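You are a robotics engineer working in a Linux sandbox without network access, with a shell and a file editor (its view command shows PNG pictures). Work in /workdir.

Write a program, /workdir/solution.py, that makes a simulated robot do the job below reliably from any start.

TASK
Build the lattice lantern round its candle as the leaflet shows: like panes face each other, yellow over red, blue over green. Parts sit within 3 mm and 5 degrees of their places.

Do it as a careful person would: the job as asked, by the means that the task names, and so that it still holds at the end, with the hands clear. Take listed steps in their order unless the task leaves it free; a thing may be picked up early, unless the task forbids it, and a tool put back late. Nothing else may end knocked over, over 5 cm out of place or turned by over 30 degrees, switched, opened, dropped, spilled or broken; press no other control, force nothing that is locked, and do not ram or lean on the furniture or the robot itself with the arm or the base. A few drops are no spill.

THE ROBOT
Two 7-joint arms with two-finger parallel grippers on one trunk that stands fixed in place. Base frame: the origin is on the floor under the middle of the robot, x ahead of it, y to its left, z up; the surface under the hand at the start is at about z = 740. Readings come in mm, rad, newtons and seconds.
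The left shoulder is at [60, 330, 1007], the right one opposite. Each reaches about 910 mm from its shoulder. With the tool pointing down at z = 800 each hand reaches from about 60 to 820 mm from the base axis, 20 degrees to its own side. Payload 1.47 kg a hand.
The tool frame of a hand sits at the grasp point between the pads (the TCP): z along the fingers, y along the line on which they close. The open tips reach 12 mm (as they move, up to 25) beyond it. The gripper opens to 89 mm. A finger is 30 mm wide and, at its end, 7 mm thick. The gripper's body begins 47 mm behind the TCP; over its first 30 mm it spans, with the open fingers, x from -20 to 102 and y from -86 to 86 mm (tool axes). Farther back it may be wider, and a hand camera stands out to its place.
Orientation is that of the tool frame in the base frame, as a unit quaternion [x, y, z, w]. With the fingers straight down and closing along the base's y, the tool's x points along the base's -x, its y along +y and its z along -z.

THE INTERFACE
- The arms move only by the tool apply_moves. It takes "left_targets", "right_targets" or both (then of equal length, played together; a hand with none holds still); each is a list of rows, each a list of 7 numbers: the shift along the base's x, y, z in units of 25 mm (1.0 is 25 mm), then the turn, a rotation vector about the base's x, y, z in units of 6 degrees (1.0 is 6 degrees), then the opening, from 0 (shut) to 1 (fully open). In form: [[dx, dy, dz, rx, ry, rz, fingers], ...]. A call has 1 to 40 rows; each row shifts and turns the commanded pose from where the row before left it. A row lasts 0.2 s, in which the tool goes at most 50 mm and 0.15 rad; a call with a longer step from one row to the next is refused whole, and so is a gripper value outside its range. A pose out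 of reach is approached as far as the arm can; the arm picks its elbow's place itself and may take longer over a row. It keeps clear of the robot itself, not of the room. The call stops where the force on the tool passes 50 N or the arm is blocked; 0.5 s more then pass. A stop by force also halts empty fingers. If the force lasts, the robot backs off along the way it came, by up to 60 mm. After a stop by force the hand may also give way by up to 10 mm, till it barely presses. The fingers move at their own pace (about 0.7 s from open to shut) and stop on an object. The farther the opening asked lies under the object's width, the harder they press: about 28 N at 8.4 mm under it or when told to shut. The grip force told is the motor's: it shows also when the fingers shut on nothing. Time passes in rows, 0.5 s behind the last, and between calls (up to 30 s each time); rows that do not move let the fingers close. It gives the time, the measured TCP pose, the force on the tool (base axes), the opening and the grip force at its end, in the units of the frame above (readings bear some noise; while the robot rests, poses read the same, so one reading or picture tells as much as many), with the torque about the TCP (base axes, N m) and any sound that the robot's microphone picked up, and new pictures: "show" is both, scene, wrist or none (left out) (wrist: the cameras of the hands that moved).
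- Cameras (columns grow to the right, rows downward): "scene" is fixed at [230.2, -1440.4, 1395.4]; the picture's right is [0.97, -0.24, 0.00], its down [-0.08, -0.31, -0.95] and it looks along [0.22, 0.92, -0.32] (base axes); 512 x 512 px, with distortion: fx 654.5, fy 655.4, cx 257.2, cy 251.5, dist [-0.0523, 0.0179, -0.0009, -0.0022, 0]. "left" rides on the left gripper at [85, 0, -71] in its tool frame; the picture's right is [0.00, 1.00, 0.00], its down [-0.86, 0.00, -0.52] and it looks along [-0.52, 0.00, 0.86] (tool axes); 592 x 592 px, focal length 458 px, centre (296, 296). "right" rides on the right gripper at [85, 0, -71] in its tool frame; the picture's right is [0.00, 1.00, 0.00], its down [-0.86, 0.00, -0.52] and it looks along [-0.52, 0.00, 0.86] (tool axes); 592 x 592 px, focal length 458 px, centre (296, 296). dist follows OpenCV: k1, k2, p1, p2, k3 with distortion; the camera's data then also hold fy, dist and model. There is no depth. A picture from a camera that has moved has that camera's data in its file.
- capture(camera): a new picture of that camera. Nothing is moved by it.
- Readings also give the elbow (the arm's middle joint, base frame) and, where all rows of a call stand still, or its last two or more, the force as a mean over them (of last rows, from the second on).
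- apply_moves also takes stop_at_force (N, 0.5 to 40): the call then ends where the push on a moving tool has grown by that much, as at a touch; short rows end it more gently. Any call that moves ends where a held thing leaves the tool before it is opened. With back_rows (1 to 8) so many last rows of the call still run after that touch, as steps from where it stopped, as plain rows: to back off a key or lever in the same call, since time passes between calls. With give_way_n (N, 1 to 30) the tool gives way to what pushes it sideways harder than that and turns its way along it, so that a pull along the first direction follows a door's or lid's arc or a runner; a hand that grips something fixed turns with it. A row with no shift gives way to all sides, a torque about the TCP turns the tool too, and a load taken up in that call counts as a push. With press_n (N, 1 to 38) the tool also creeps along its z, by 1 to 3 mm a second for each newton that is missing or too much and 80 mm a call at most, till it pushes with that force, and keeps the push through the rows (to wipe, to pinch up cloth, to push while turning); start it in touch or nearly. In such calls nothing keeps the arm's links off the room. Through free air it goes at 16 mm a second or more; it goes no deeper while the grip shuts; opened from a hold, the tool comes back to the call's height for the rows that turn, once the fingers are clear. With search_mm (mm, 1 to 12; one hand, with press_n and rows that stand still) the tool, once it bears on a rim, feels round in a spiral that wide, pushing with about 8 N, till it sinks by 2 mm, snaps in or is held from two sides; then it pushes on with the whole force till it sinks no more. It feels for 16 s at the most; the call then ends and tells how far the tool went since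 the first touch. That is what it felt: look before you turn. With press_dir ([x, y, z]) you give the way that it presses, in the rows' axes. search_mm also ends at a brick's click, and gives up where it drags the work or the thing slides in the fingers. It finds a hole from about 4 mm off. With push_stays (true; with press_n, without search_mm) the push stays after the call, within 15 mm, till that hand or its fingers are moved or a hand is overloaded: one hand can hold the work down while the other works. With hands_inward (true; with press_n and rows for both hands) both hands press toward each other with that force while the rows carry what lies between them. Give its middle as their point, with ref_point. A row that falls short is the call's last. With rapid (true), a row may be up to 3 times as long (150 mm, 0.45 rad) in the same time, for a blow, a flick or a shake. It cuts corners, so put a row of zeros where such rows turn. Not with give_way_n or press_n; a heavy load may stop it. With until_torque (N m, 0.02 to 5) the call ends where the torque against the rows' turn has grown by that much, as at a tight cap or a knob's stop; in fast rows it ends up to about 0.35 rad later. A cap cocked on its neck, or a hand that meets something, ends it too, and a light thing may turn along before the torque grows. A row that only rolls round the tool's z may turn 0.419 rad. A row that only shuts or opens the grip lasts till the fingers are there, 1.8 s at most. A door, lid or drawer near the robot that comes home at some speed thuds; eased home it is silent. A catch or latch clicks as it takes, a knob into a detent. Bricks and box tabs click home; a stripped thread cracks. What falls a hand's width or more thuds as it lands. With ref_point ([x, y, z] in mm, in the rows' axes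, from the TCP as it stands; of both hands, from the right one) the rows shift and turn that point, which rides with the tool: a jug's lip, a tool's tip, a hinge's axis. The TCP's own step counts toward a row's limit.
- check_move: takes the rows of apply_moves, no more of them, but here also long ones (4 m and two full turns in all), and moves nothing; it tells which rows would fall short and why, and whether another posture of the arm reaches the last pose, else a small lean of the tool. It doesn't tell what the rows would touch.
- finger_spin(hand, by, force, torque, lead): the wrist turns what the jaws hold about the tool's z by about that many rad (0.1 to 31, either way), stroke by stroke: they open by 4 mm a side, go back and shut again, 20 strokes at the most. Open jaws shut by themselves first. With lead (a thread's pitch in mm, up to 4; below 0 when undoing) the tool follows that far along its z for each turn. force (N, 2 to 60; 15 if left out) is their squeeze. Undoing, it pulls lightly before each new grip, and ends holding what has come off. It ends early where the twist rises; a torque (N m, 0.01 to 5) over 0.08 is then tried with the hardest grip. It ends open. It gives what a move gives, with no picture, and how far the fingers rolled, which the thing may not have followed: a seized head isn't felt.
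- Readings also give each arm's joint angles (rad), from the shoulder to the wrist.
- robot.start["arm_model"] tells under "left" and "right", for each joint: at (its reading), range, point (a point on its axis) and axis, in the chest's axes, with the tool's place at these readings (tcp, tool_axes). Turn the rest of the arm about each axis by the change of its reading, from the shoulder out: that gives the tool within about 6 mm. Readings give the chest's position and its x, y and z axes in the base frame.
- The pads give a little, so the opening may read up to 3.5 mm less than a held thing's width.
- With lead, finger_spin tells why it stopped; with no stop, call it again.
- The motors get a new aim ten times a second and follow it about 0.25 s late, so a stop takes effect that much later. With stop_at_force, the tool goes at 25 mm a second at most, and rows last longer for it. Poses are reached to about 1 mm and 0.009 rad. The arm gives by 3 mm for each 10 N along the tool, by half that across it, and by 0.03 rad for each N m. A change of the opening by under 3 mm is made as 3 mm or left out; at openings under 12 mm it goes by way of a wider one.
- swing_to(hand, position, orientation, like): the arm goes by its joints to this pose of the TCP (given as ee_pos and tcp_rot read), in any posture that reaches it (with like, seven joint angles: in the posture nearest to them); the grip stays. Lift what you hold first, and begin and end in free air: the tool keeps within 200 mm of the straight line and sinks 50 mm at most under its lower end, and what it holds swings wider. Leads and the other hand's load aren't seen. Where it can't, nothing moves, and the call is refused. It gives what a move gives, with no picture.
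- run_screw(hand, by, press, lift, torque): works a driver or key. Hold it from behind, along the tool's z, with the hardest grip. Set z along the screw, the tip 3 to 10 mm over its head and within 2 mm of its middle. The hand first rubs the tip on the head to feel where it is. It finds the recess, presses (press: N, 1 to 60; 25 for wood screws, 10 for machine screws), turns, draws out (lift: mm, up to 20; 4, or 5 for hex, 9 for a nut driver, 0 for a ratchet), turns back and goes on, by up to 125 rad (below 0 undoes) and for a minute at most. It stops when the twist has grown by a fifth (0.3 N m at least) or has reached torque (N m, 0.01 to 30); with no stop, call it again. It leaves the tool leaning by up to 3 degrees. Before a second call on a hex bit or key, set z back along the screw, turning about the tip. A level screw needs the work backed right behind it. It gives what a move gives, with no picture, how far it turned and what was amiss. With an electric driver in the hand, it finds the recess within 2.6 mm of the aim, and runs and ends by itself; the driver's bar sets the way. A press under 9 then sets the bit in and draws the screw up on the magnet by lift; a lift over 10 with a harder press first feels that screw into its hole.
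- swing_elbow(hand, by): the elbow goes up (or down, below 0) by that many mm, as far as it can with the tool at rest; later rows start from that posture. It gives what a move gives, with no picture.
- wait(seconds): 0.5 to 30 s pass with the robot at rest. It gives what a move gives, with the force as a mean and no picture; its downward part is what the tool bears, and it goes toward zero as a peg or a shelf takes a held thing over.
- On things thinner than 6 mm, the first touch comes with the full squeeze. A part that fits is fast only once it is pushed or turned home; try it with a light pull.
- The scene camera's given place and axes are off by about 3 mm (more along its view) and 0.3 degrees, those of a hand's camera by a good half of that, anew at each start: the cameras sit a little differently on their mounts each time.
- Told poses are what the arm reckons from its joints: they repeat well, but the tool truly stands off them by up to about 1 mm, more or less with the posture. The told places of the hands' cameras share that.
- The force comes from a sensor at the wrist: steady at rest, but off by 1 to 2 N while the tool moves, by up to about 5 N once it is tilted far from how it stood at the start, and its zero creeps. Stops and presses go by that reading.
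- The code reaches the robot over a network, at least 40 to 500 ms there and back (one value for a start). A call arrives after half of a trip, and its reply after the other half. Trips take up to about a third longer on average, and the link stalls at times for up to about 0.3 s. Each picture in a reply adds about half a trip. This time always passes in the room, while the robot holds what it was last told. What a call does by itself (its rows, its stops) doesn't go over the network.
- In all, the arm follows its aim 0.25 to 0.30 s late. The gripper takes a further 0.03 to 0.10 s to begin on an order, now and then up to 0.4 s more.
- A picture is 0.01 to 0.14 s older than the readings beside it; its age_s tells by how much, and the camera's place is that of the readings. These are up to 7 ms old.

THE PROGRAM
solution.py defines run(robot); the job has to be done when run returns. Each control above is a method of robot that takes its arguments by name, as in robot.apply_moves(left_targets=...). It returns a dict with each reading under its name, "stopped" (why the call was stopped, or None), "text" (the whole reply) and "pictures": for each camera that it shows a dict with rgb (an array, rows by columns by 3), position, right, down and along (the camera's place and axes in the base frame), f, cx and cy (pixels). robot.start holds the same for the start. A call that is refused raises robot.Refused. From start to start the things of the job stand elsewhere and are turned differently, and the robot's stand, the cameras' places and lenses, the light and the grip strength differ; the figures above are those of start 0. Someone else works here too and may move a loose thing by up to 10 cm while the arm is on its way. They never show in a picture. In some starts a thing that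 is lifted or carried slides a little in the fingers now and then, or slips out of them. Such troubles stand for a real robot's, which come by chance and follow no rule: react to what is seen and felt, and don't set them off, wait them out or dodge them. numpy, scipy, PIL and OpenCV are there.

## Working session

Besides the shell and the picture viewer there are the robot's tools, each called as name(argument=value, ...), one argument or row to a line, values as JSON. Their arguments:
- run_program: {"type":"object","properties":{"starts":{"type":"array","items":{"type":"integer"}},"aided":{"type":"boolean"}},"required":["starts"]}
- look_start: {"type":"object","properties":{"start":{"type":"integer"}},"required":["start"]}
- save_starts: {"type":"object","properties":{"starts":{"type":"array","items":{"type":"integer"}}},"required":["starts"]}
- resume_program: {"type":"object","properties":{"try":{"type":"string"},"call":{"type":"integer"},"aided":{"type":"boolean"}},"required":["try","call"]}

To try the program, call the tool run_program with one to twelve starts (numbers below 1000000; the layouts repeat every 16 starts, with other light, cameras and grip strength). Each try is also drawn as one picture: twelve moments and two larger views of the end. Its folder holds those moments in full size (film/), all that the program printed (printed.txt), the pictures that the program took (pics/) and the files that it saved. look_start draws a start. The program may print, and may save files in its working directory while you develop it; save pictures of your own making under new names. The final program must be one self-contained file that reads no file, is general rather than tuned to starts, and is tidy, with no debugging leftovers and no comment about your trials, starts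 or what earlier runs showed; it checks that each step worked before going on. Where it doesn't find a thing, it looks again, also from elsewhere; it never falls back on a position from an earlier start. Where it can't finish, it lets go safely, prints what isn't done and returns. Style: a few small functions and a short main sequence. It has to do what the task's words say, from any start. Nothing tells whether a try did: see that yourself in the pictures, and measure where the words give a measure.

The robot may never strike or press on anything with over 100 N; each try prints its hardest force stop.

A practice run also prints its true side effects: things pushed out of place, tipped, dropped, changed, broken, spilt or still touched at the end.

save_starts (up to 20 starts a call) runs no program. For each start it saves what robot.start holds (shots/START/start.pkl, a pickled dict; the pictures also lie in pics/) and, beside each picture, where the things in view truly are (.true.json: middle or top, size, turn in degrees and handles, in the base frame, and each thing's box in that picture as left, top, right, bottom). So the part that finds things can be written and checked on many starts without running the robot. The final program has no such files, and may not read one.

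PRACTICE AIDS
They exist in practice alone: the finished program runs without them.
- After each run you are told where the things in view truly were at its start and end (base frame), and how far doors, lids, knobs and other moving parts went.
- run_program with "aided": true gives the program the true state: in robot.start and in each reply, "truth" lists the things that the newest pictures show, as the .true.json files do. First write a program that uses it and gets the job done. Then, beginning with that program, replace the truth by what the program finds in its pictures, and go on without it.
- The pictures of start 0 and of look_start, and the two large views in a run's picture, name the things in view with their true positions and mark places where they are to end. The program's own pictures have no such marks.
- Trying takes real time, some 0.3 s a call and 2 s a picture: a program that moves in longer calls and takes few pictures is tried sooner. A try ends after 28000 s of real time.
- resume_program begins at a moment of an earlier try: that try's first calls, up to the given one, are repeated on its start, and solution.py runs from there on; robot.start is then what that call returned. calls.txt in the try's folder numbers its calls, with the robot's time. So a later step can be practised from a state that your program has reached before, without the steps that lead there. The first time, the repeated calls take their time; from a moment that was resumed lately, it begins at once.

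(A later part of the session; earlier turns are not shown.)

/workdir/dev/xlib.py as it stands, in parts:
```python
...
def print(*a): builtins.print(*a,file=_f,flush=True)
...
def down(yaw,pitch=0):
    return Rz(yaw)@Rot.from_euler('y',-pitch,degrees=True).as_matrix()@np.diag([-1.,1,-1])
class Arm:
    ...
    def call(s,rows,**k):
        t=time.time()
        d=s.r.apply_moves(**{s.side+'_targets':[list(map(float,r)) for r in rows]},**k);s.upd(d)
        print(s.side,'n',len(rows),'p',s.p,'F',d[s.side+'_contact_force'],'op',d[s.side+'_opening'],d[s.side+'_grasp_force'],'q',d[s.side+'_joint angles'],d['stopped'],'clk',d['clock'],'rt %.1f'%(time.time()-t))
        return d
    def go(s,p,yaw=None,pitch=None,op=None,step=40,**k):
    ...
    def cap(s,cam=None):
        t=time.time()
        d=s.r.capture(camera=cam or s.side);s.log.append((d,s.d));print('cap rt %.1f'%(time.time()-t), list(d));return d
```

View /workdir/pics/a.jpg

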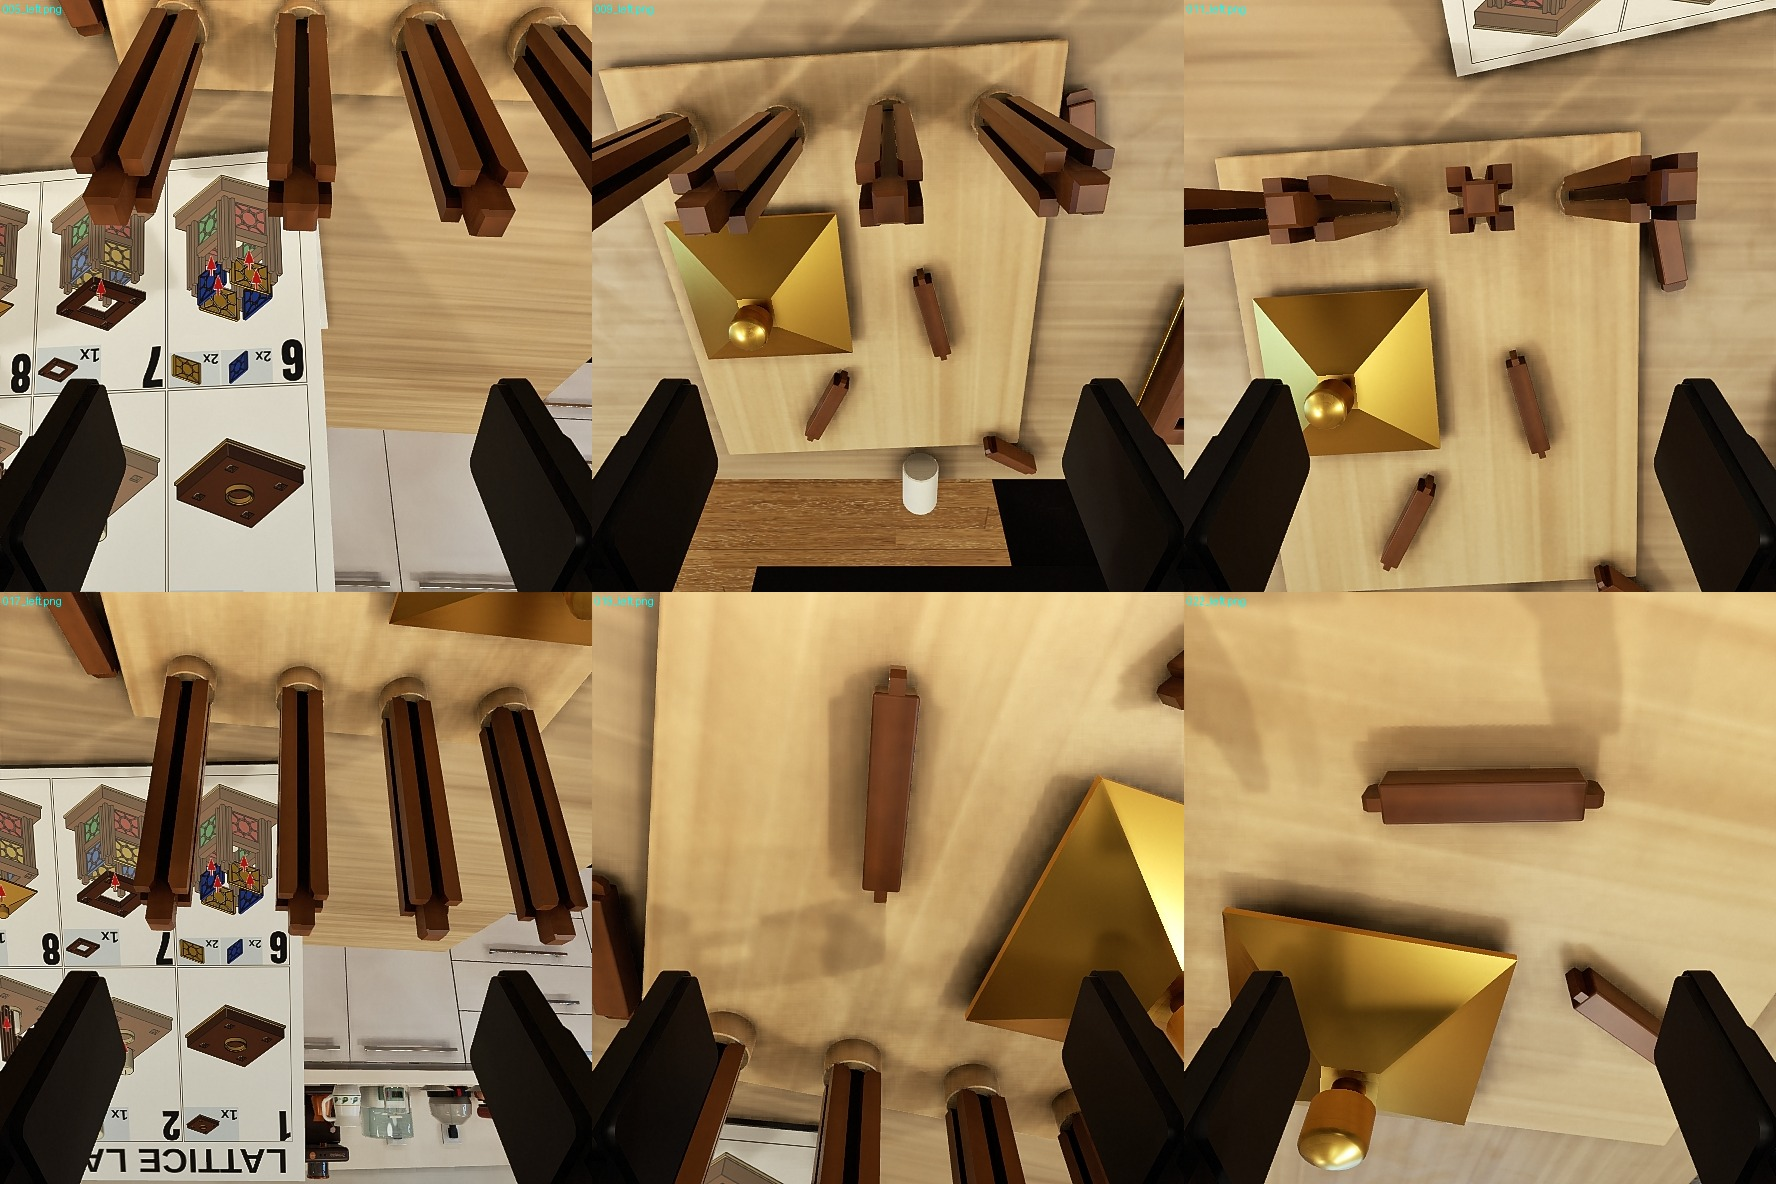

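View /workdir/pics/b.jpg

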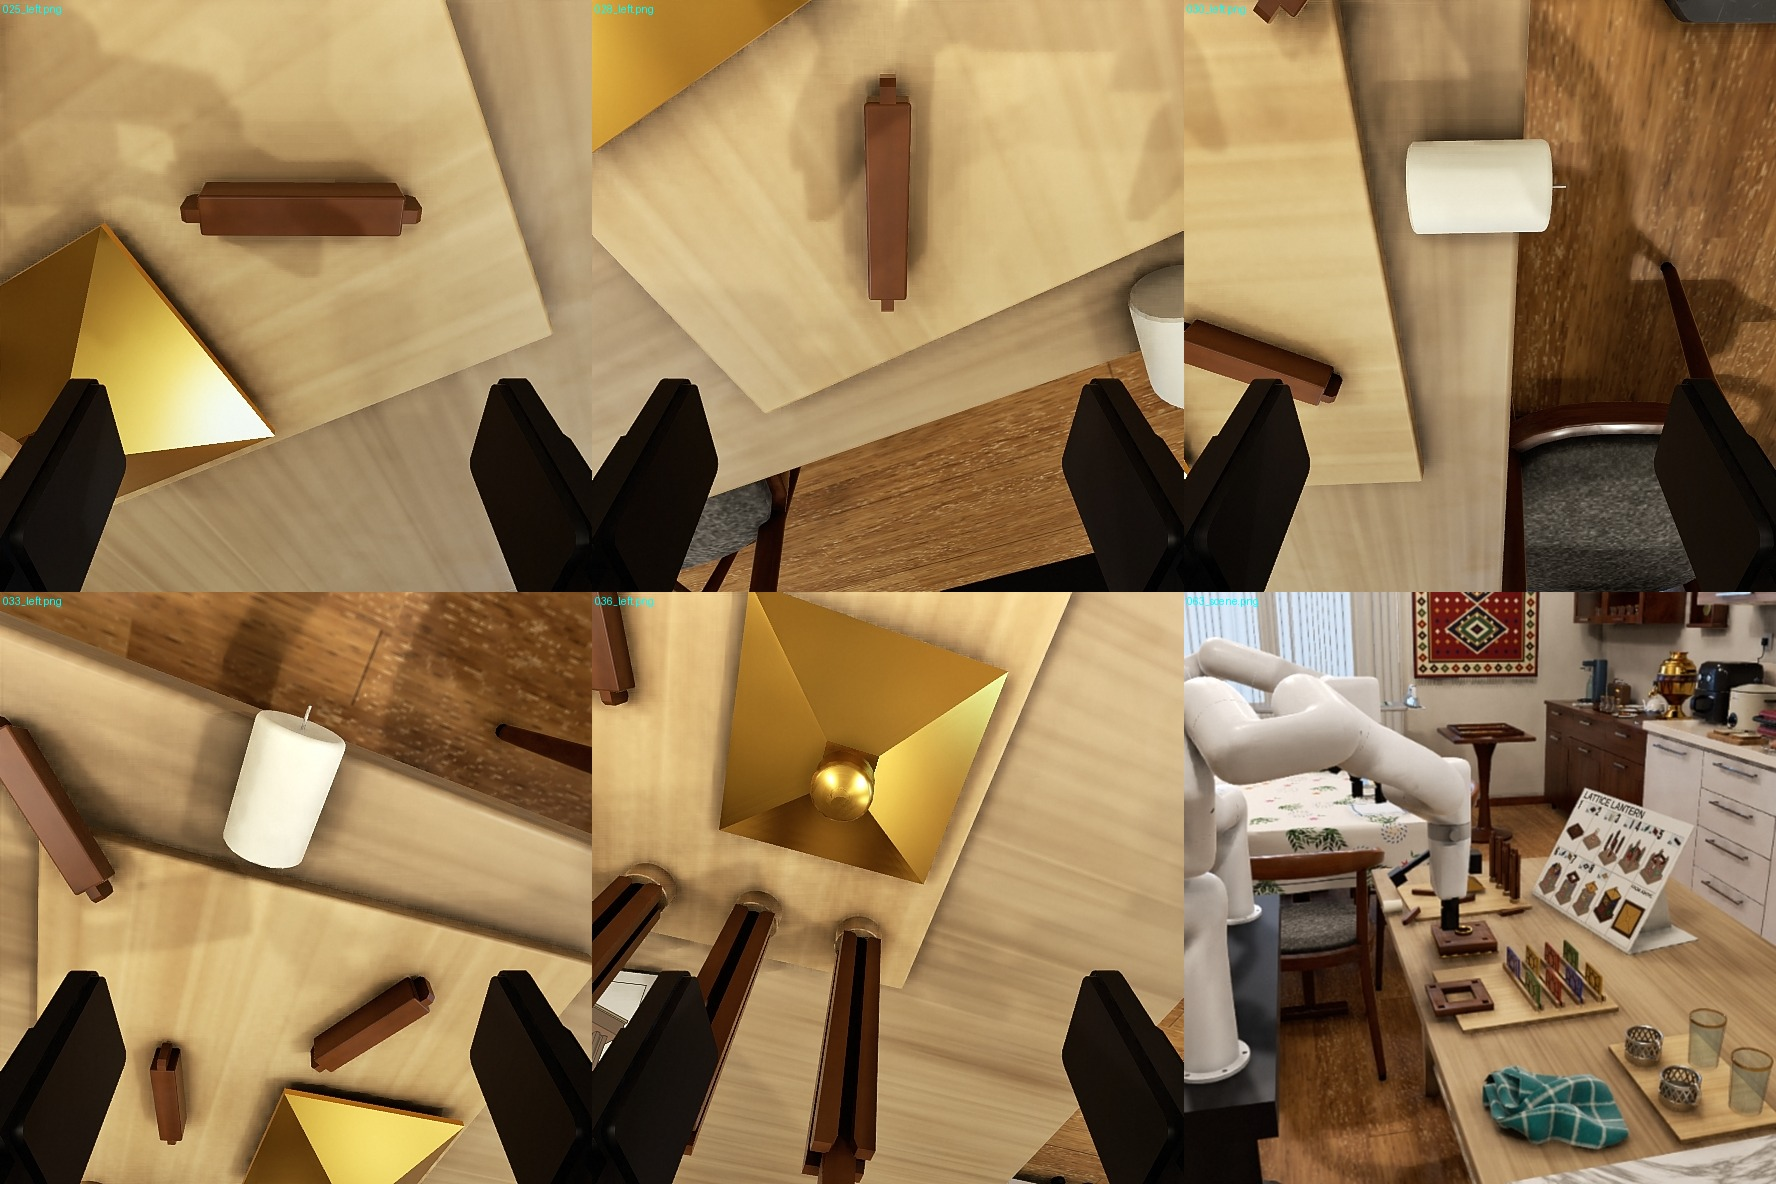

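View /workdir/pics/c.jpg

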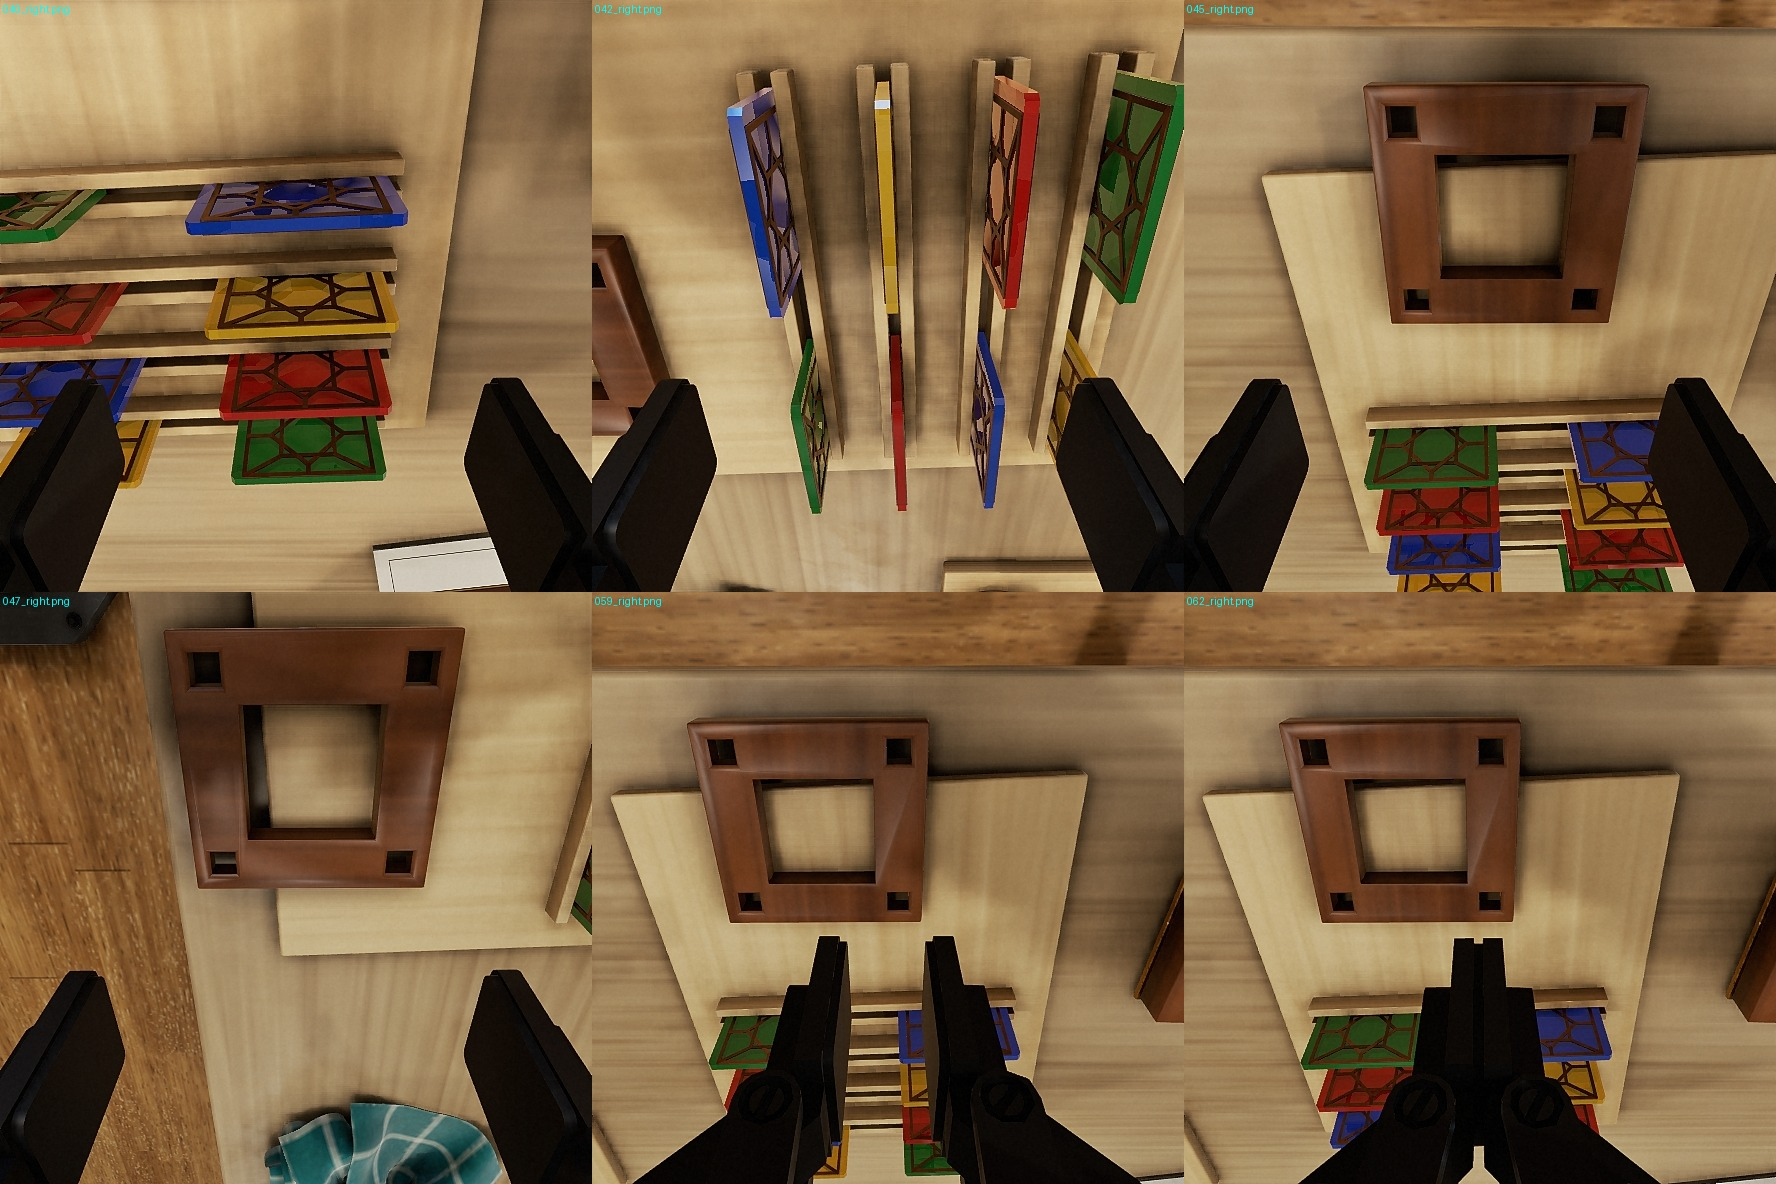

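```bash
cd /workdir; cat > dev/ortho.py <<'E'
import numpy as np, cv2, json
def load(f):
    j=json.load(open(f.replace('.png','.json')));j['bgr']=cv2.imread(f);j['rgb']=j['bgr'][:,:,::-1].copy()
    j['R']=np.array([j['right'],j['down'],j['along']]);j['p']=np.array(j['position']);return j
def proj(c,P):
    q=(P-c['p'])@c['R'].T;return q[...,:2]/q[...,2:]*c['f']+[c['cx']-.5,c['cy']-.5]
def ortho(f,o,u,v,w,h,sc,tick=5,gamma=.6):
    c=load(f);a,b=np.meshgrid((np.arange(int(w*sc))+.5)/sc-w/2,h/2-(np.arange(int(h*sc))+.5)/sc)
    m=proj(c,np.array(o)+a[...,None]*np.array(u)+b[...,None]*np.array(v)).astype(np.float32)
    im=cv2.remap(c['bgr'],m[...,0],m[...,1],cv2.INTER_CUBIC);im=(255*(im/255.)**gamma).astype(np.uint8)
    for t in range(-200,200,tick):
        x=int((t+w/2)*sc);y=int((h/2-t)*sc)
        cv2.putText(im,str(t),(x-6,10),0,.35,(255,0,0));cv2.putText(im,str(t),(0,y+3),0,.35,(255,0,0))
        for t2 in range(-200,200,tick): cv2.circle(im,(x,int((h/2-t2)*sc)),1,(255,255,0),-1)
    return im
def dirs(a): a=np.radians(a);return np.array([np.cos(a),np.sin(a),0]),np.array([-np.sin(a),np.cos(a),0])
E
cat > dev/t.py <<'E'
from ortho import *
d='../runs/006_start0/pics/';Z=np.array([0,0,1.])
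u,v=dirs(3.3)
a=ortho(d+'011_left.png',[725,293,875],u,v,32,32,16,2)
b=ortho(d+'017_left.png',np.array([725,293,875])-10*u,-v,Z,32,32,16,2)
b2=ortho(d+'017_left.png',np.array([725,293,760])-10*u,-v,Z,32,32,16,2)
u,v=dirs(-26)
c=ortho(d+'028_left.png',np.array([522,339,764])+28*u,u,v,32,32,16,2)
e=ortho(d+'025_left.png',np.array([522,339,764])+28*u,u,v,32,32,16,2)
u,v=dirs(-2)
f=ortho('../runs/005_start0/pics/008_left.png',np.array([554,32,767])-38*u-38*v,u,v,32,32,16,2)
cv2.imwrite('../pics/a.jpg',np.vstack([np.hstack([a,b,b2]),np.hstack([c,e,f])]))
E
cd dev; python3 t.py
```

```text
(no output)
```

View /workdir/pics/a.jpg

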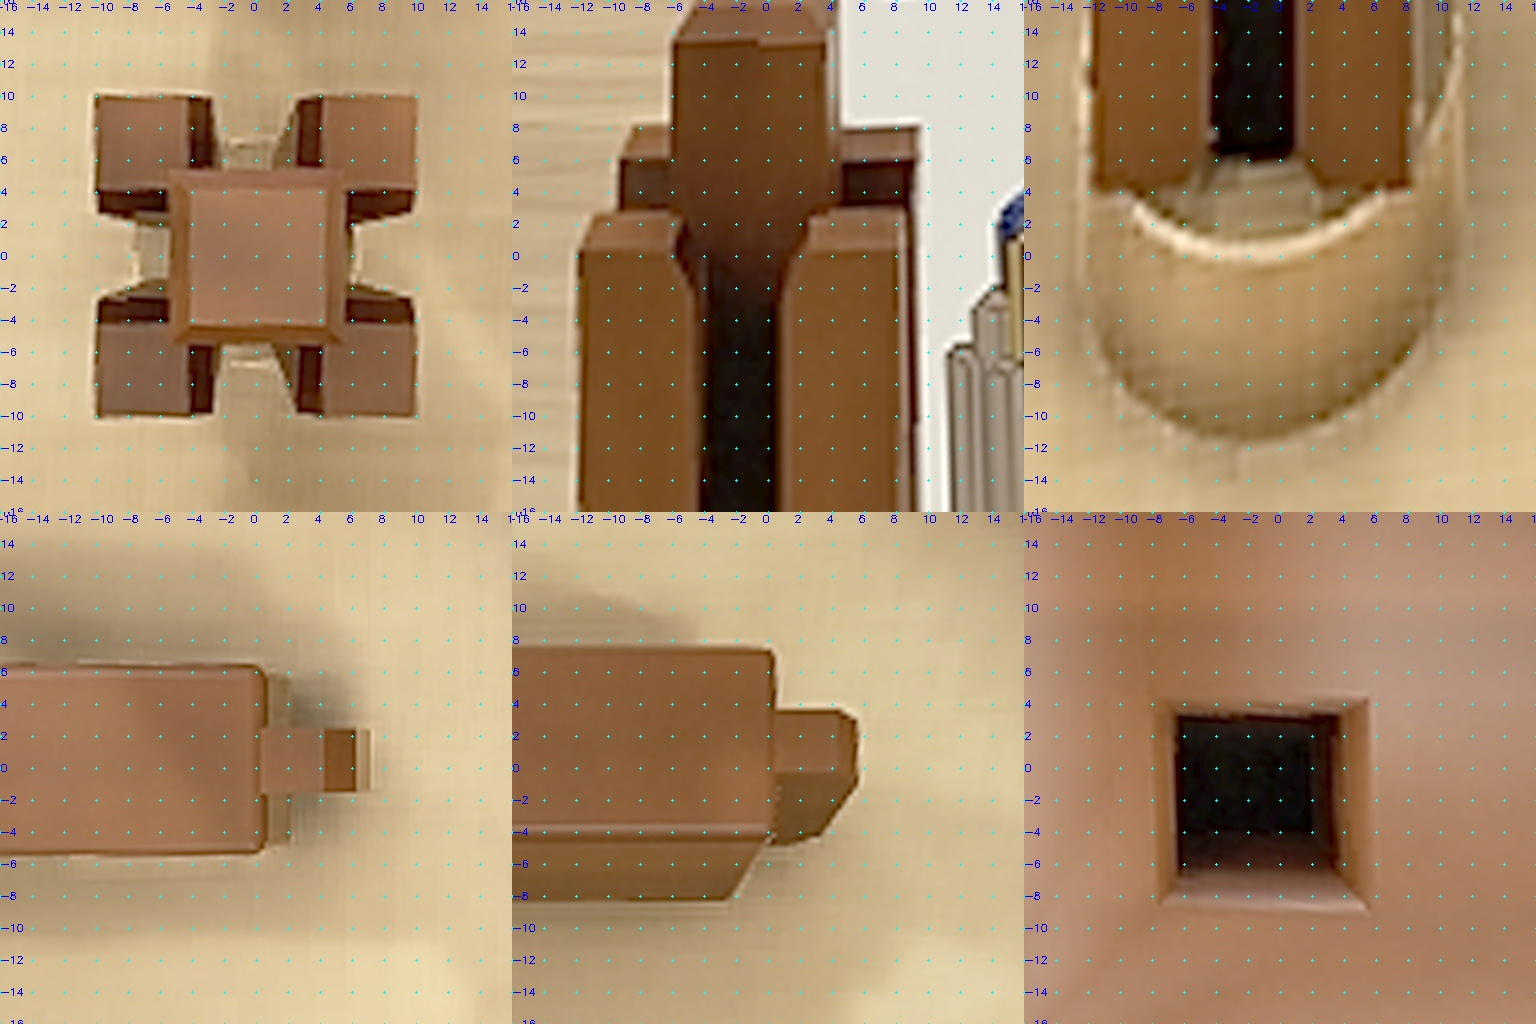

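```bash
cd /workdir
cat dev/xlib.py > solution.py; cat >> solution.py <<'E'
def pose(A,p,R,step=40,**k):
    p=np.array(p,float);rv=Rot.from_matrix(R@A.R.T).as_rotvec(degrees=True)
    n=int(max(np.linalg.norm(p-A.p)/step,np.linalg.norm(rv)/7.5))+1
    d=A.call([[*((p-A.p)/n/25),*(rv/n/6),A.open]]*n,**k)
    print('   err',np.round(A.p-p,2),np.round(Rot.from_matrix(A.R@R.T).as_rotvec(degrees=True),2))
    if d['stopped'] or np.linalg.norm(A.p-p)>3: print([l for l in d['text'].split('\n') if not l.startswith(('left_','right_','chest'))])
    return d
def grip(A,o):
    A.open=o/89;A.call([[0,0,0,0,0,0,A.open]]*2)
def run(robot):
    L=Arm(robot,'left');R=Arm(robot,'right')
    R.go([450,-250,1000],-30)
    print('persistence')
    for i in range(4):
        R.call([[1,.4,-.4,0,0,0,1]]*2);R.call([[-1,-.4,.4,0,0,0,1]]*2)
    for i in range(8): R.call([[0,.3/25,0,0,0,0,1]])
    for i in range(6): R.call([[0,-.3/25,0,0,0,0,1]])
    print('tips')
    L.go([500,300,1000],40);L.go([520,60,800],30)
    for o in (89,70,40,20,4):
        grip(L,o);pose(L,[520,60,772],down(30));pose(L,[520,60,745],down(30),step=1.5,stop_at_force=3);pose(L,[520,60,780],down(30))
    print('base')
    L.go([520,60,850],30,op=60);L.go([714,40,830],-5,8);pose(L,[712,40,794],down(-5,8),step=4,stop_at_force=8);L.cap();grip(L,0)
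    pose(L,L.p+[0,0,6],down(-5,8),step=2);print(robot.wait(seconds=1)['left_contact_force']);L.cap('scene')
    pose(L,L.p+[-140,-20,0],down(-5,8),step=10);pose(L,L.p+[0,0,-8],down(-5,8),step=1.5,stop_at_force=10);grip(L,60)
    L.go(L.p+[0,0,100]);L.cap()
    print('handover')
    L.go([480,250,1020],90,0,op=69);R.go([480,-200,1080],-90,op=30)
    Rx=Rot.from_euler('x',-90,degrees=True).as_matrix()
    pose(L,[480,10,1000],Rx@down(90))
    R.go([480,-120,1080],-270);R.cap()
    R.go([480,100,1200],-270);R.cap();grip(L,4);R.cap();grip(L,30);R.cap();grip(L,69)
    R.go([480,0,1100],-180);R.cap()
    pose(R,[480,0,1015],down(-180),step=10);R.cap();R.cap('scene');L.cap()
    R.go([480,0,1100],-180);R.go([480,-200,1200],-270)
    Ry=Rot.from_euler('y',90,degrees=True).as_matrix()
    pose(L,[480,10,1000],Rx@down(180));grip(L,4)
    R.go([500,100,1200],-270);R.cap();R.go([500,130,1180],-270,10);R.cap();R.cap('scene')
    R.go([480,-200,1200],-180)
    pose(L,[480,10,1000],Rx@down(270));grip(L,30)
    R.go([480,-100,1045],-270,op=50);pose(R,[480,0,1045],down(-270),step=10);R.cap();R.cap('scene');L.cap()
    R.go([480,-150,1045],-270)
    print(robot.check_move(right_targets=[[20,0,0,0,0,0,0]]));print(robot.check_move(right_targets=[[1,0,0,0,0,0,0]]))
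    pickle.dump(L.log+R.log,open('log.pkl','wb'))
E
```

```text
(no output)
```

run_program(
  starts=[9],
  aided=true,
)

```text
start 9: the program crashed; ended at 33 s after 28 calls; force stops 0; side effects: none; picture: runs/007_start9/film.png
truly, at the start (base frame, mm): lantern base middle [714.0, 40.0, 758.0], turned 71.0 degrees; grooved post middle [722.0, 399.0, 818.0], turned -90.0 degrees; grooved post middle [722.0, 343.0, 818.0], turned -90.0 degrees; grooved post middle [722.0, 287.0, 818.0], turned -90.0 degrees; grooved post middle [722.0, 231.0, 818.0], turned -90.0 degrees; red pane middle [652.0, -284.0, 774.0], turned -92.0 degrees; yellow pane middle [656.0, -174.0, 774.0], turned -92.0 degrees; cross rail middle [510.0, 456.0, 746.0], turned 0.0 degrees; green pane middle [735.0, -177.0, 774.0], turned -92.0 degrees; blue pane middle [692.0, -285.0, 774.0], turned -92.0 degrees; cross rail middle [751.0, 456.0, 746.0], turned -44.0 degrees; red pane middle [696.0, -175.0, 774.0], turned -92.0 degrees; yellow pane middle [732.0, -287.0, 774.0], turned -92.0 degrees; cross rail middle [540.0, 268.0, 757.0], turned 82.0 degrees; green pane middle [612.0, -283.0, 774.0], turned -92.0 degrees; blue pane middle [616.0, -173.0, 774.0], turned -92.0 degrees
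truly, at the end (base frame, mm): lantern base middle [714.0, 40.0, 758.0], turned 71.0 degrees; grooved post middle [722.0, 399.0, 818.0], turned -90.0 degrees; grooved post middle [722.0, 343.0, 818.0], turned -90.0 degrees; grooved post middle [722.0, 287.0, 818.0], turned -90.0 degrees; grooved post middle [722.0, 231.0, 818.0], turned -90.0 degrees; red pane middle [652.0, -284.0, 774.0], turned -92.0 degrees; yellow pane middle [656.0, -174.0, 774.0], turned -92.0 degrees; cross rail middle [510.0, 456.0, 746.0], turned 0.0 degrees; green pane middle [735.0, -177.0, 774.0], turned -92.0 degrees; blue pane middle [692.0, -285.0, 774.0], turned -92.0 degrees; cross rail middle [751.0, 456.0, 746.0], turned -44.0 degrees; red pane middle [696.0, -175.0, 774.0], turned -92.0 degrees; yellow pane middle [732.0, -287.0, 774.0], turned -92.0 degrees; cross rail middle [540.0, 268.0, 757.0], turned 82.0 degrees; green pane middle [612.0, -283.0, 774.0], turned -92.0 degrees; blue pane middle [616.0, -173.0, 774.0], turned -92.0 degrees
Traceback (most recent call last):
  File "solution.py", line 60, in run
    grip(L,o);pose(L,[520,60,772],down(30));pose(L,[520,60,745],down(30),step=1.5,stop_at_force=3);pose(L,[520,60,780],down(30))
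                                            ~~~~^^^^^^^^^^^^^^^^^^^^^^^^^^^^^^^^^^^^^^^^^^^^^^^^^^
  File "solution.py", line 43, in pose
    d=A.call([[*((p-A.p)/n/25),*(rv/n/6),A.open]]*n,**k)
  File "solution.py", line 16, in call
    d=s.r.apply_moves(**{s.side+'_targets':[list(map(float,r)) for r in rows]},**k);s.upd(d)
Refused: the rows must be a list of 1 to 40 entries
```

```bash
cd /workdir; d=$(ls -d runs/* | tail -1); echo $d; ls $d/pics/*.png | xargs -n1 basename | tr '\n' ' '; grep -v "^cap" $d/out.txt | awk '/handover/{h=1} {if(!h) sub(/ q \[[^]]*\]/,""); sub(/ clk.*/,""); print}' | cut -c1-330 | sed 's/  */ /g; s/, /,/g; s/ None//; s/right/R/; s/left/L/'
```

```text
runs/007_start9
000_left.png 000_right.png 000_scene.png R n 5 p [ 450.5 -250.6 1000.1] F [0.0,0.2,0.0] op 88.8 0.0
 err [ 0.5 -0.6 0.1] [ 0.22 -0.06 0.34]
persistence
R n 2 p [ 500.5 -230. 980.1] F [-0.1,-0.3,0.5] op 88.8 0.1
R n 2 p [ 449.9 -249.8 999.7] F [0.1,0.0,0.1] op 88.8 0.1
R n 2 p [ 500.3 -229.9 980.8] F [0.1,-0.2,0.1] op 88.8 0.0
R n 2 p [ 449.9 -250.1 999.6] F [-0.3,-0.1,-0.3] op 88.8 0.1
R n 2 p [ 500.5 -229.8 979.3] F [-0.5,0.0,-0.1] op 88.8 0.2
R n 2 p [ 449.6 -249.9 999. ] F [0.1,0.1,-0.4] op 88.8 0.0
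R n 2 p [ 500.1 -230.2 979.6] F [-0.2,0.0,-0.2] op 88.8 0.1
R n 2 p [ 449.8 -249.8 1000.1] F [0.0,0.1,-0.2] op 88.8 0.0
R n 1 p [ 450.1 -249.7 1000. ] F [0.1,0.3,-0.1] op 88.8 0.0
R n 1 p [ 450.1 -249.7 1000. ] F [0.2,0.2,-0.1] op 88.8 0.1
R n 1 p [ 450.1 -249.7 1000. ] F [0.1,0.3,-0.1] op 88.8 0.1
R n 1 p [ 449.5 -248.8 999.8] F [0.1,0.2,0.1] op 88.8 0.1
R n 1 p [ 449.6 -248.8 999.8] F [0.0,0.2,0.1] op 88.8 0.0
R n 1 p [ 449.6 -248.8 999.8] F [0.0,0.3,0.0] op 88.8 0.1
R n 1 p [ 450.1 -247.2 1000. ] F [0.1,0.3,0.1] op 88.8 0.1
R n 1 p [ 450.1 -247.3 999.9] F [0.0,0.2,0.2] op 88.8 0.0
R n 1 p [ 450.1 -247.3 999.9] F [0.0,0.1,0.1] op 88.8 0.0
R n 1 p [ 450.7 -248.5 999.9] F [0.0,0.2,0.0] op 88.8 0.0
R n 1 p [ 450.7 -248.4 999.8] F [0.0,0.1,0.0] op 88.8 0.1
R n 1 p [ 449.6 -248.9 1000. ] F [0.0,0.3,0.0] op 88.8 0.1
R n 1 p [ 449.7 -248.8 1000.1] F [-0.2,0.2,0.1] op 88.8 0.1
R n 1 p [ 450.1 -249.7 1000. ] F [-0.1,0.0,0.2] op 88.8 0.0
tips
L n 10 p [ 499. 300.5 1001. ] F [0.0,0.0,0.0] op 88.8 0.1
 err [-1. 0.5 1. ] [-0.15 0.07 -0.01]
L n 8 p [504.2 234.5 942.6] F [0.1,-0.1,0.2] op 88.8 0.0
 err [-15.8 174.5 142.6] [ 0.36 -0.02 6.83]
L n 2 p [504.2 234.4 942.7] F [0.1,0.0,0.1] op 88.8 0.2
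L n 7 p [503.8 233. 941. ] F [0.2,0.1,0.1] op 88.8 0.0
 err [-16.2 173. 169. ] [0.21 0.53 6.36]
['clock: 32.6','L hand out of reach,approached as far as the arm can: row 1 (row 1: joint 7 at its end (1 is at the shoulder); short by 33.0 mm and 0.017 rad)',"left joints allow a turn about the tool's z of: [6.109,0.0]"]
```

```bash
cd /workdir; python3 -c "
import pickle,glob,numpy as np
for side in ('left','right'):
  rows=[]
  for f in sorted(glob.glob('shots/*/start.pkl')):
    d=pickle.load(open(f,'rb')); rows.append(d[side+'_ee_pos']+d[side+'_joint angles']+[abs(d[side+'_tcp_rot'][1])])
  r=np.array(rows);np.set_printoptions(suppress=True,precision=2,linewidth=150)
  for m in (r[:,9]<0,r[:,9]>0): print(side,m.sum());print(r[m].min(0));print(r[m].max(0))
"
cat > dev/xarm.py <<'E'
import numpy as np, pickle, time, builtins
from scipy.spatial.transform import Rotation as Rot
_f=open('out.txt','w')
def print(*a): builtins.print(*a,file=_f,flush=True)
np.set_printoptions(suppress=True,precision=2,linewidth=200)
X,Y,Z=np.eye(3)
def turn(axis,deg): return Rot.from_rotvec(np.asarray(axis,float)*deg,degrees=True).as_matrix()
def rotvec(R): return Rot.from_matrix(R).as_rotvec(degrees=True)
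DOWN=np.diag([-1.,1,-1])
def down(yaw,lean=(0,0,0)): return turn(lean,1)@turn(Z,yaw)@DOWN
def split(R):
    z=R[:,2];ax=np.cross(-Z,z);s=np.linalg.norm(ax)
    lean=ax/max(s,1e-9)*np.degrees(np.arctan2(s,-z[2]))
    F=turn(lean,-1)@R@DOWN
    return np.degrees(np.arctan2(F[1,0],F[0,0])),lean
class Arm:
    def __init__(s,robot,side):
        s.r=robot;s.side=side;s.sg=1 if side=='left' else -1;s.S=np.array([60,330*s.sg,1007.]);s.open=1.0;s.upd(robot.start);s.ap=s.p.copy();s.aR=s.R.copy();s.log=[]
    def upd(s,d):
        s.d=d;s.p=np.array(d[s.side+'_ee_pos']);s.R=Rot.from_quat(d[s.side+'_tcp_rot']).as_matrix();s.q=np.array(d[s.side+'_joint angles'])
    def az(s,p,R):
        w=p-247*R[:,2]-s.S;return np.degrees(np.arctan2(w[1],w[0]))
    def call(s,rows,**k):
        d=s.r.apply_moves(**{s.side+'_targets':[list(map(float,r)) for r in rows]},**k);s.upd(d);return d
    def go(s,p,R=None,op=None,step=40,short=False,**k):
        R=s.aR if R is None else R;p=np.array(p,float)
        if op is not None: s.open=op/89
        y0,l0=split(s.aR);y1,l1=split(R)
        dy=(y1-y0+180)%360-180
        if not short:
            j7=np.degrees(s.q[6])+s.sg*(dy-s.az(p,R)+s.az(s.ap,s.aR))
            dy-=s.sg*360*round(j7/360)
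        n=int(max(np.linalg.norm(p-s.ap)/step,(abs(dy)+np.linalg.norm(l1-l0))/8))+1
        rows=[];Q=s.aR
        for i in range(1,n+1):
            R2=down(y0+dy*i/n,l0+(l1-l0)*i/n)
            rows.append([*((p-s.ap)/n/25),*(rotvec(R2@Q.T)/6),s.open]);Q=R2
        for i in range(0,n,40):
            d=s.call(rows[i:i+40],**k)
            if d['stopped']: break
        s.ap=p;s.aR=R
        extra=[l for l in d['text'].split('\n') if not l.startswith(('left','right_','right j','chest','clock')) or 'hand' in l]
        print(s.side[0],n,s.p,'e',s.p-p,rotvec(s.R@R.T),'F',d[s.side+'_contact_force'],'op',d[s.side+'_opening'],'q',s.q,d['stopped'] or '',extra or '')
        if d['stopped'] or np.linalg.norm(s.p-p)>3: s.ap=s.p.copy();s.aR=s.R.copy()
        return d
    def grip(s,o): return s.go(s.ap,op=o,short=True)
    def cap(s,cam=None):
        d=s.r.capture(camera=cam or s.side);s.log.append((d,s.d));return d
E
cat dev/xarm.py > solution.py; cat >> solution.py <<'E'
def run(robot):
    L=Arm(robot,'left');R=Arm(robot,'right')
    R.go([450,-250,1000],down(-30))
    print('tips')
    L.go([500,300,1000],down(40));L.go([520,60,800],down(30))
    for o in (89,70,40,20,4):
        L.grip(o);L.go([520,60,745],step=1.2,stop_at_force=3);L.go([520,60,772])
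    print('base')
    D=down(-5,[0,-8,0])
    L.go([520,60,850],op=60);L.go([714,40,830],D);L.go([712,40,794],step=4,stop_at_force=8);L.cap();L.grip(0)
    L.go(L.ap+[0,0,6],step=2);print(robot.wait(seconds=1)['left_contact_force']);L.cap('scene')
    L.go(L.ap+[-140,-20,0],step=10);L.go(L.ap+[0,0,-8],step=1.5,stop_at_force=10);L.grip(60)
    L.go(L.ap+[0,0,100]);L.cap()
    print('handover')
    L.go([480,250,1020],down(90),op=69);R.go([480,-200,1080],down(-90),op=30)
    L.go([480,10,1000],down(90,[-90,0,0]),short=True)
    R.go([480,-120,1080],down(90));R.cap()
    R.go([480,100,1200]);R.cap();L.grip(4);R.cap();L.grip(30);R.cap();L.grip(69)
    R.go([480,0,1100],down(180));R.cap()
    R.go([480,0,1015],step=10);R.cap();R.cap('scene');L.cap()
    R.go([480,0,1100]);R.go([480,-200,1200],down(90))
    L.go([480,10,1000],down(180,[-90,0,0]),short=True);L.grip(4)
    R.go([500,100,1200]);R.cap();R.go([500,180,1200]);R.cap();R.cap('scene')
    R.go([480,-200,1200])
    L.go([480,10,1000],down(270,[-90,0,0]),short=True);L.grip(30)
    R.go([480,-100,1045],op=50);R.go([480,0,1045],step=10);R.cap();R.cap('scene');L.cap()
    R.go([480,-150,1045])
    print(robot.check_move(right_targets=[[20,0,0,0,0,0,0]]));print(robot.check_move(right_targets=[[1,0,0,0,0,0,0]]))
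    pickle.dump(L.log+R.log,open('log.pkl','wb'))
E
```

```text
left 31
[370.2   53.6  990.8   -1.21  -0.89  -1.7    1.74  -0.84   1.16  -2.96   1.  ]
[ 574.6   316.   1097.4     2.1     0.87    1.81    2.24    0.01    1.69   -2.34    1.  ]
left 5
[ 283.8   317.3  1024.5    -1.01   -0.59   -0.55    1.6     0.      1.31    2.16    1.  ]
[ 462.9   662.1  1094.     -0.17    0.15    0.81    2.21    0.42    1.46    2.81    1.  ]
right 25
[ 351.7  -313.    990.9    -1.28   -0.85   -1.52    1.79   -0.65    1.22   -2.66    1.  ]
[ 550.2   -44.   1098.5     1.84    0.42    1.65    2.19    0.01    1.63   -2.36    1.  ]
right 11
[ 343.5  -674.1  1004.8    -0.93   -0.27   -0.53    1.66   -0.01    1.21    2.34    1.  ]
[ 457.1  -599.4  1063.9    -0.23    0.14    0.14    2.19    0.08    1.37    2.44    1.  ]
```

run_program(
  starts=[9],
  aided=true,
)

```text
start 9: the program ran to its end; ended at 124 s after 70 calls; force stops 0; side effects: none; picture: runs/008_start9/film.png
truly, at the start (base frame, mm): lantern base middle [714.0, 40.0, 758.0], turned 71.0 degrees; grooved post middle [722.0, 399.0, 818.0], turned -90.0 degrees; grooved post middle [722.0, 343.0, 818.0], turned -90.0 degrees; grooved post middle [722.0, 287.0, 818.0], turned -90.0 degrees; grooved post middle [722.0, 231.0, 818.0], turned -90.0 degrees; red pane middle [652.0, -284.0, 774.0], turned -92.0 degrees; yellow pane middle [656.0, -174.0, 774.0], turned -92.0 degrees; cross rail middle [510.0, 456.0, 746.0], turned 0.0 degrees; green pane middle [735.0, -177.0, 774.0], turned -92.0 degrees; blue pane middle [692.0, -285.0, 774.0], turned -92.0 degrees; cross rail middle [751.0, 456.0, 746.0], turned -44.0 degrees; red pane middle [696.0, -175.0, 774.0], turned -92.0 degrees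; yellow pane middle [732.0, -287.0, 774.0], turned -92.0 degrees; cross rail middle [540.0, 268.0, 757.0], turned 82.0 degrees; green pane middle [612.0, -283.0, 774.0], turned -92.0 degrees; blue pane middle [616.0, -173.0, 774.0], turned -92.0 degrees
truly, at the end (base frame, mm): lantern base middle [574.0, 21.0, 758.0], turned 70.0 degrees; grooved post middle [722.0, 399.0, 818.0], turned -90.0 degrees; grooved post middle [722.0, 343.0, 818.0], turned -90.0 degrees; grooved post middle [722.0, 287.0, 818.0], turned -90.0 degrees; grooved post middle [722.0, 231.0, 818.0], turned -90.0 degrees; red pane middle [652.0, -284.0, 774.0], turned -92.0 degrees; yellow pane middle [656.0, -174.0, 774.0], turned -92.0 degrees; cross rail middle [510.0, 456.0, 746.0], turned 0.0 degrees; green pane middle [735.0, -177.0, 774.0], turned -92.0 degrees; blue pane middle [692.0, -285.0, 774.0], turned -92.0 degrees; cross rail middle [751.0, 456.0, 746.0], turned -44.0 degrees; red pane middle [696.0, -175.0, 774.0], turned -92.0 degrees; yellow pane middle [732.0, -287.0, 774.0], turned -92.0 degrees; cross rail middle [540.0, 268.0, 757.0], turned 82.0 degrees; blue pane middle [616.0, -173.0, 774.0], turned -92.0 degrees; cross rail middle [455.0, 382.0, 754.0], turned -120.0 degrees
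```

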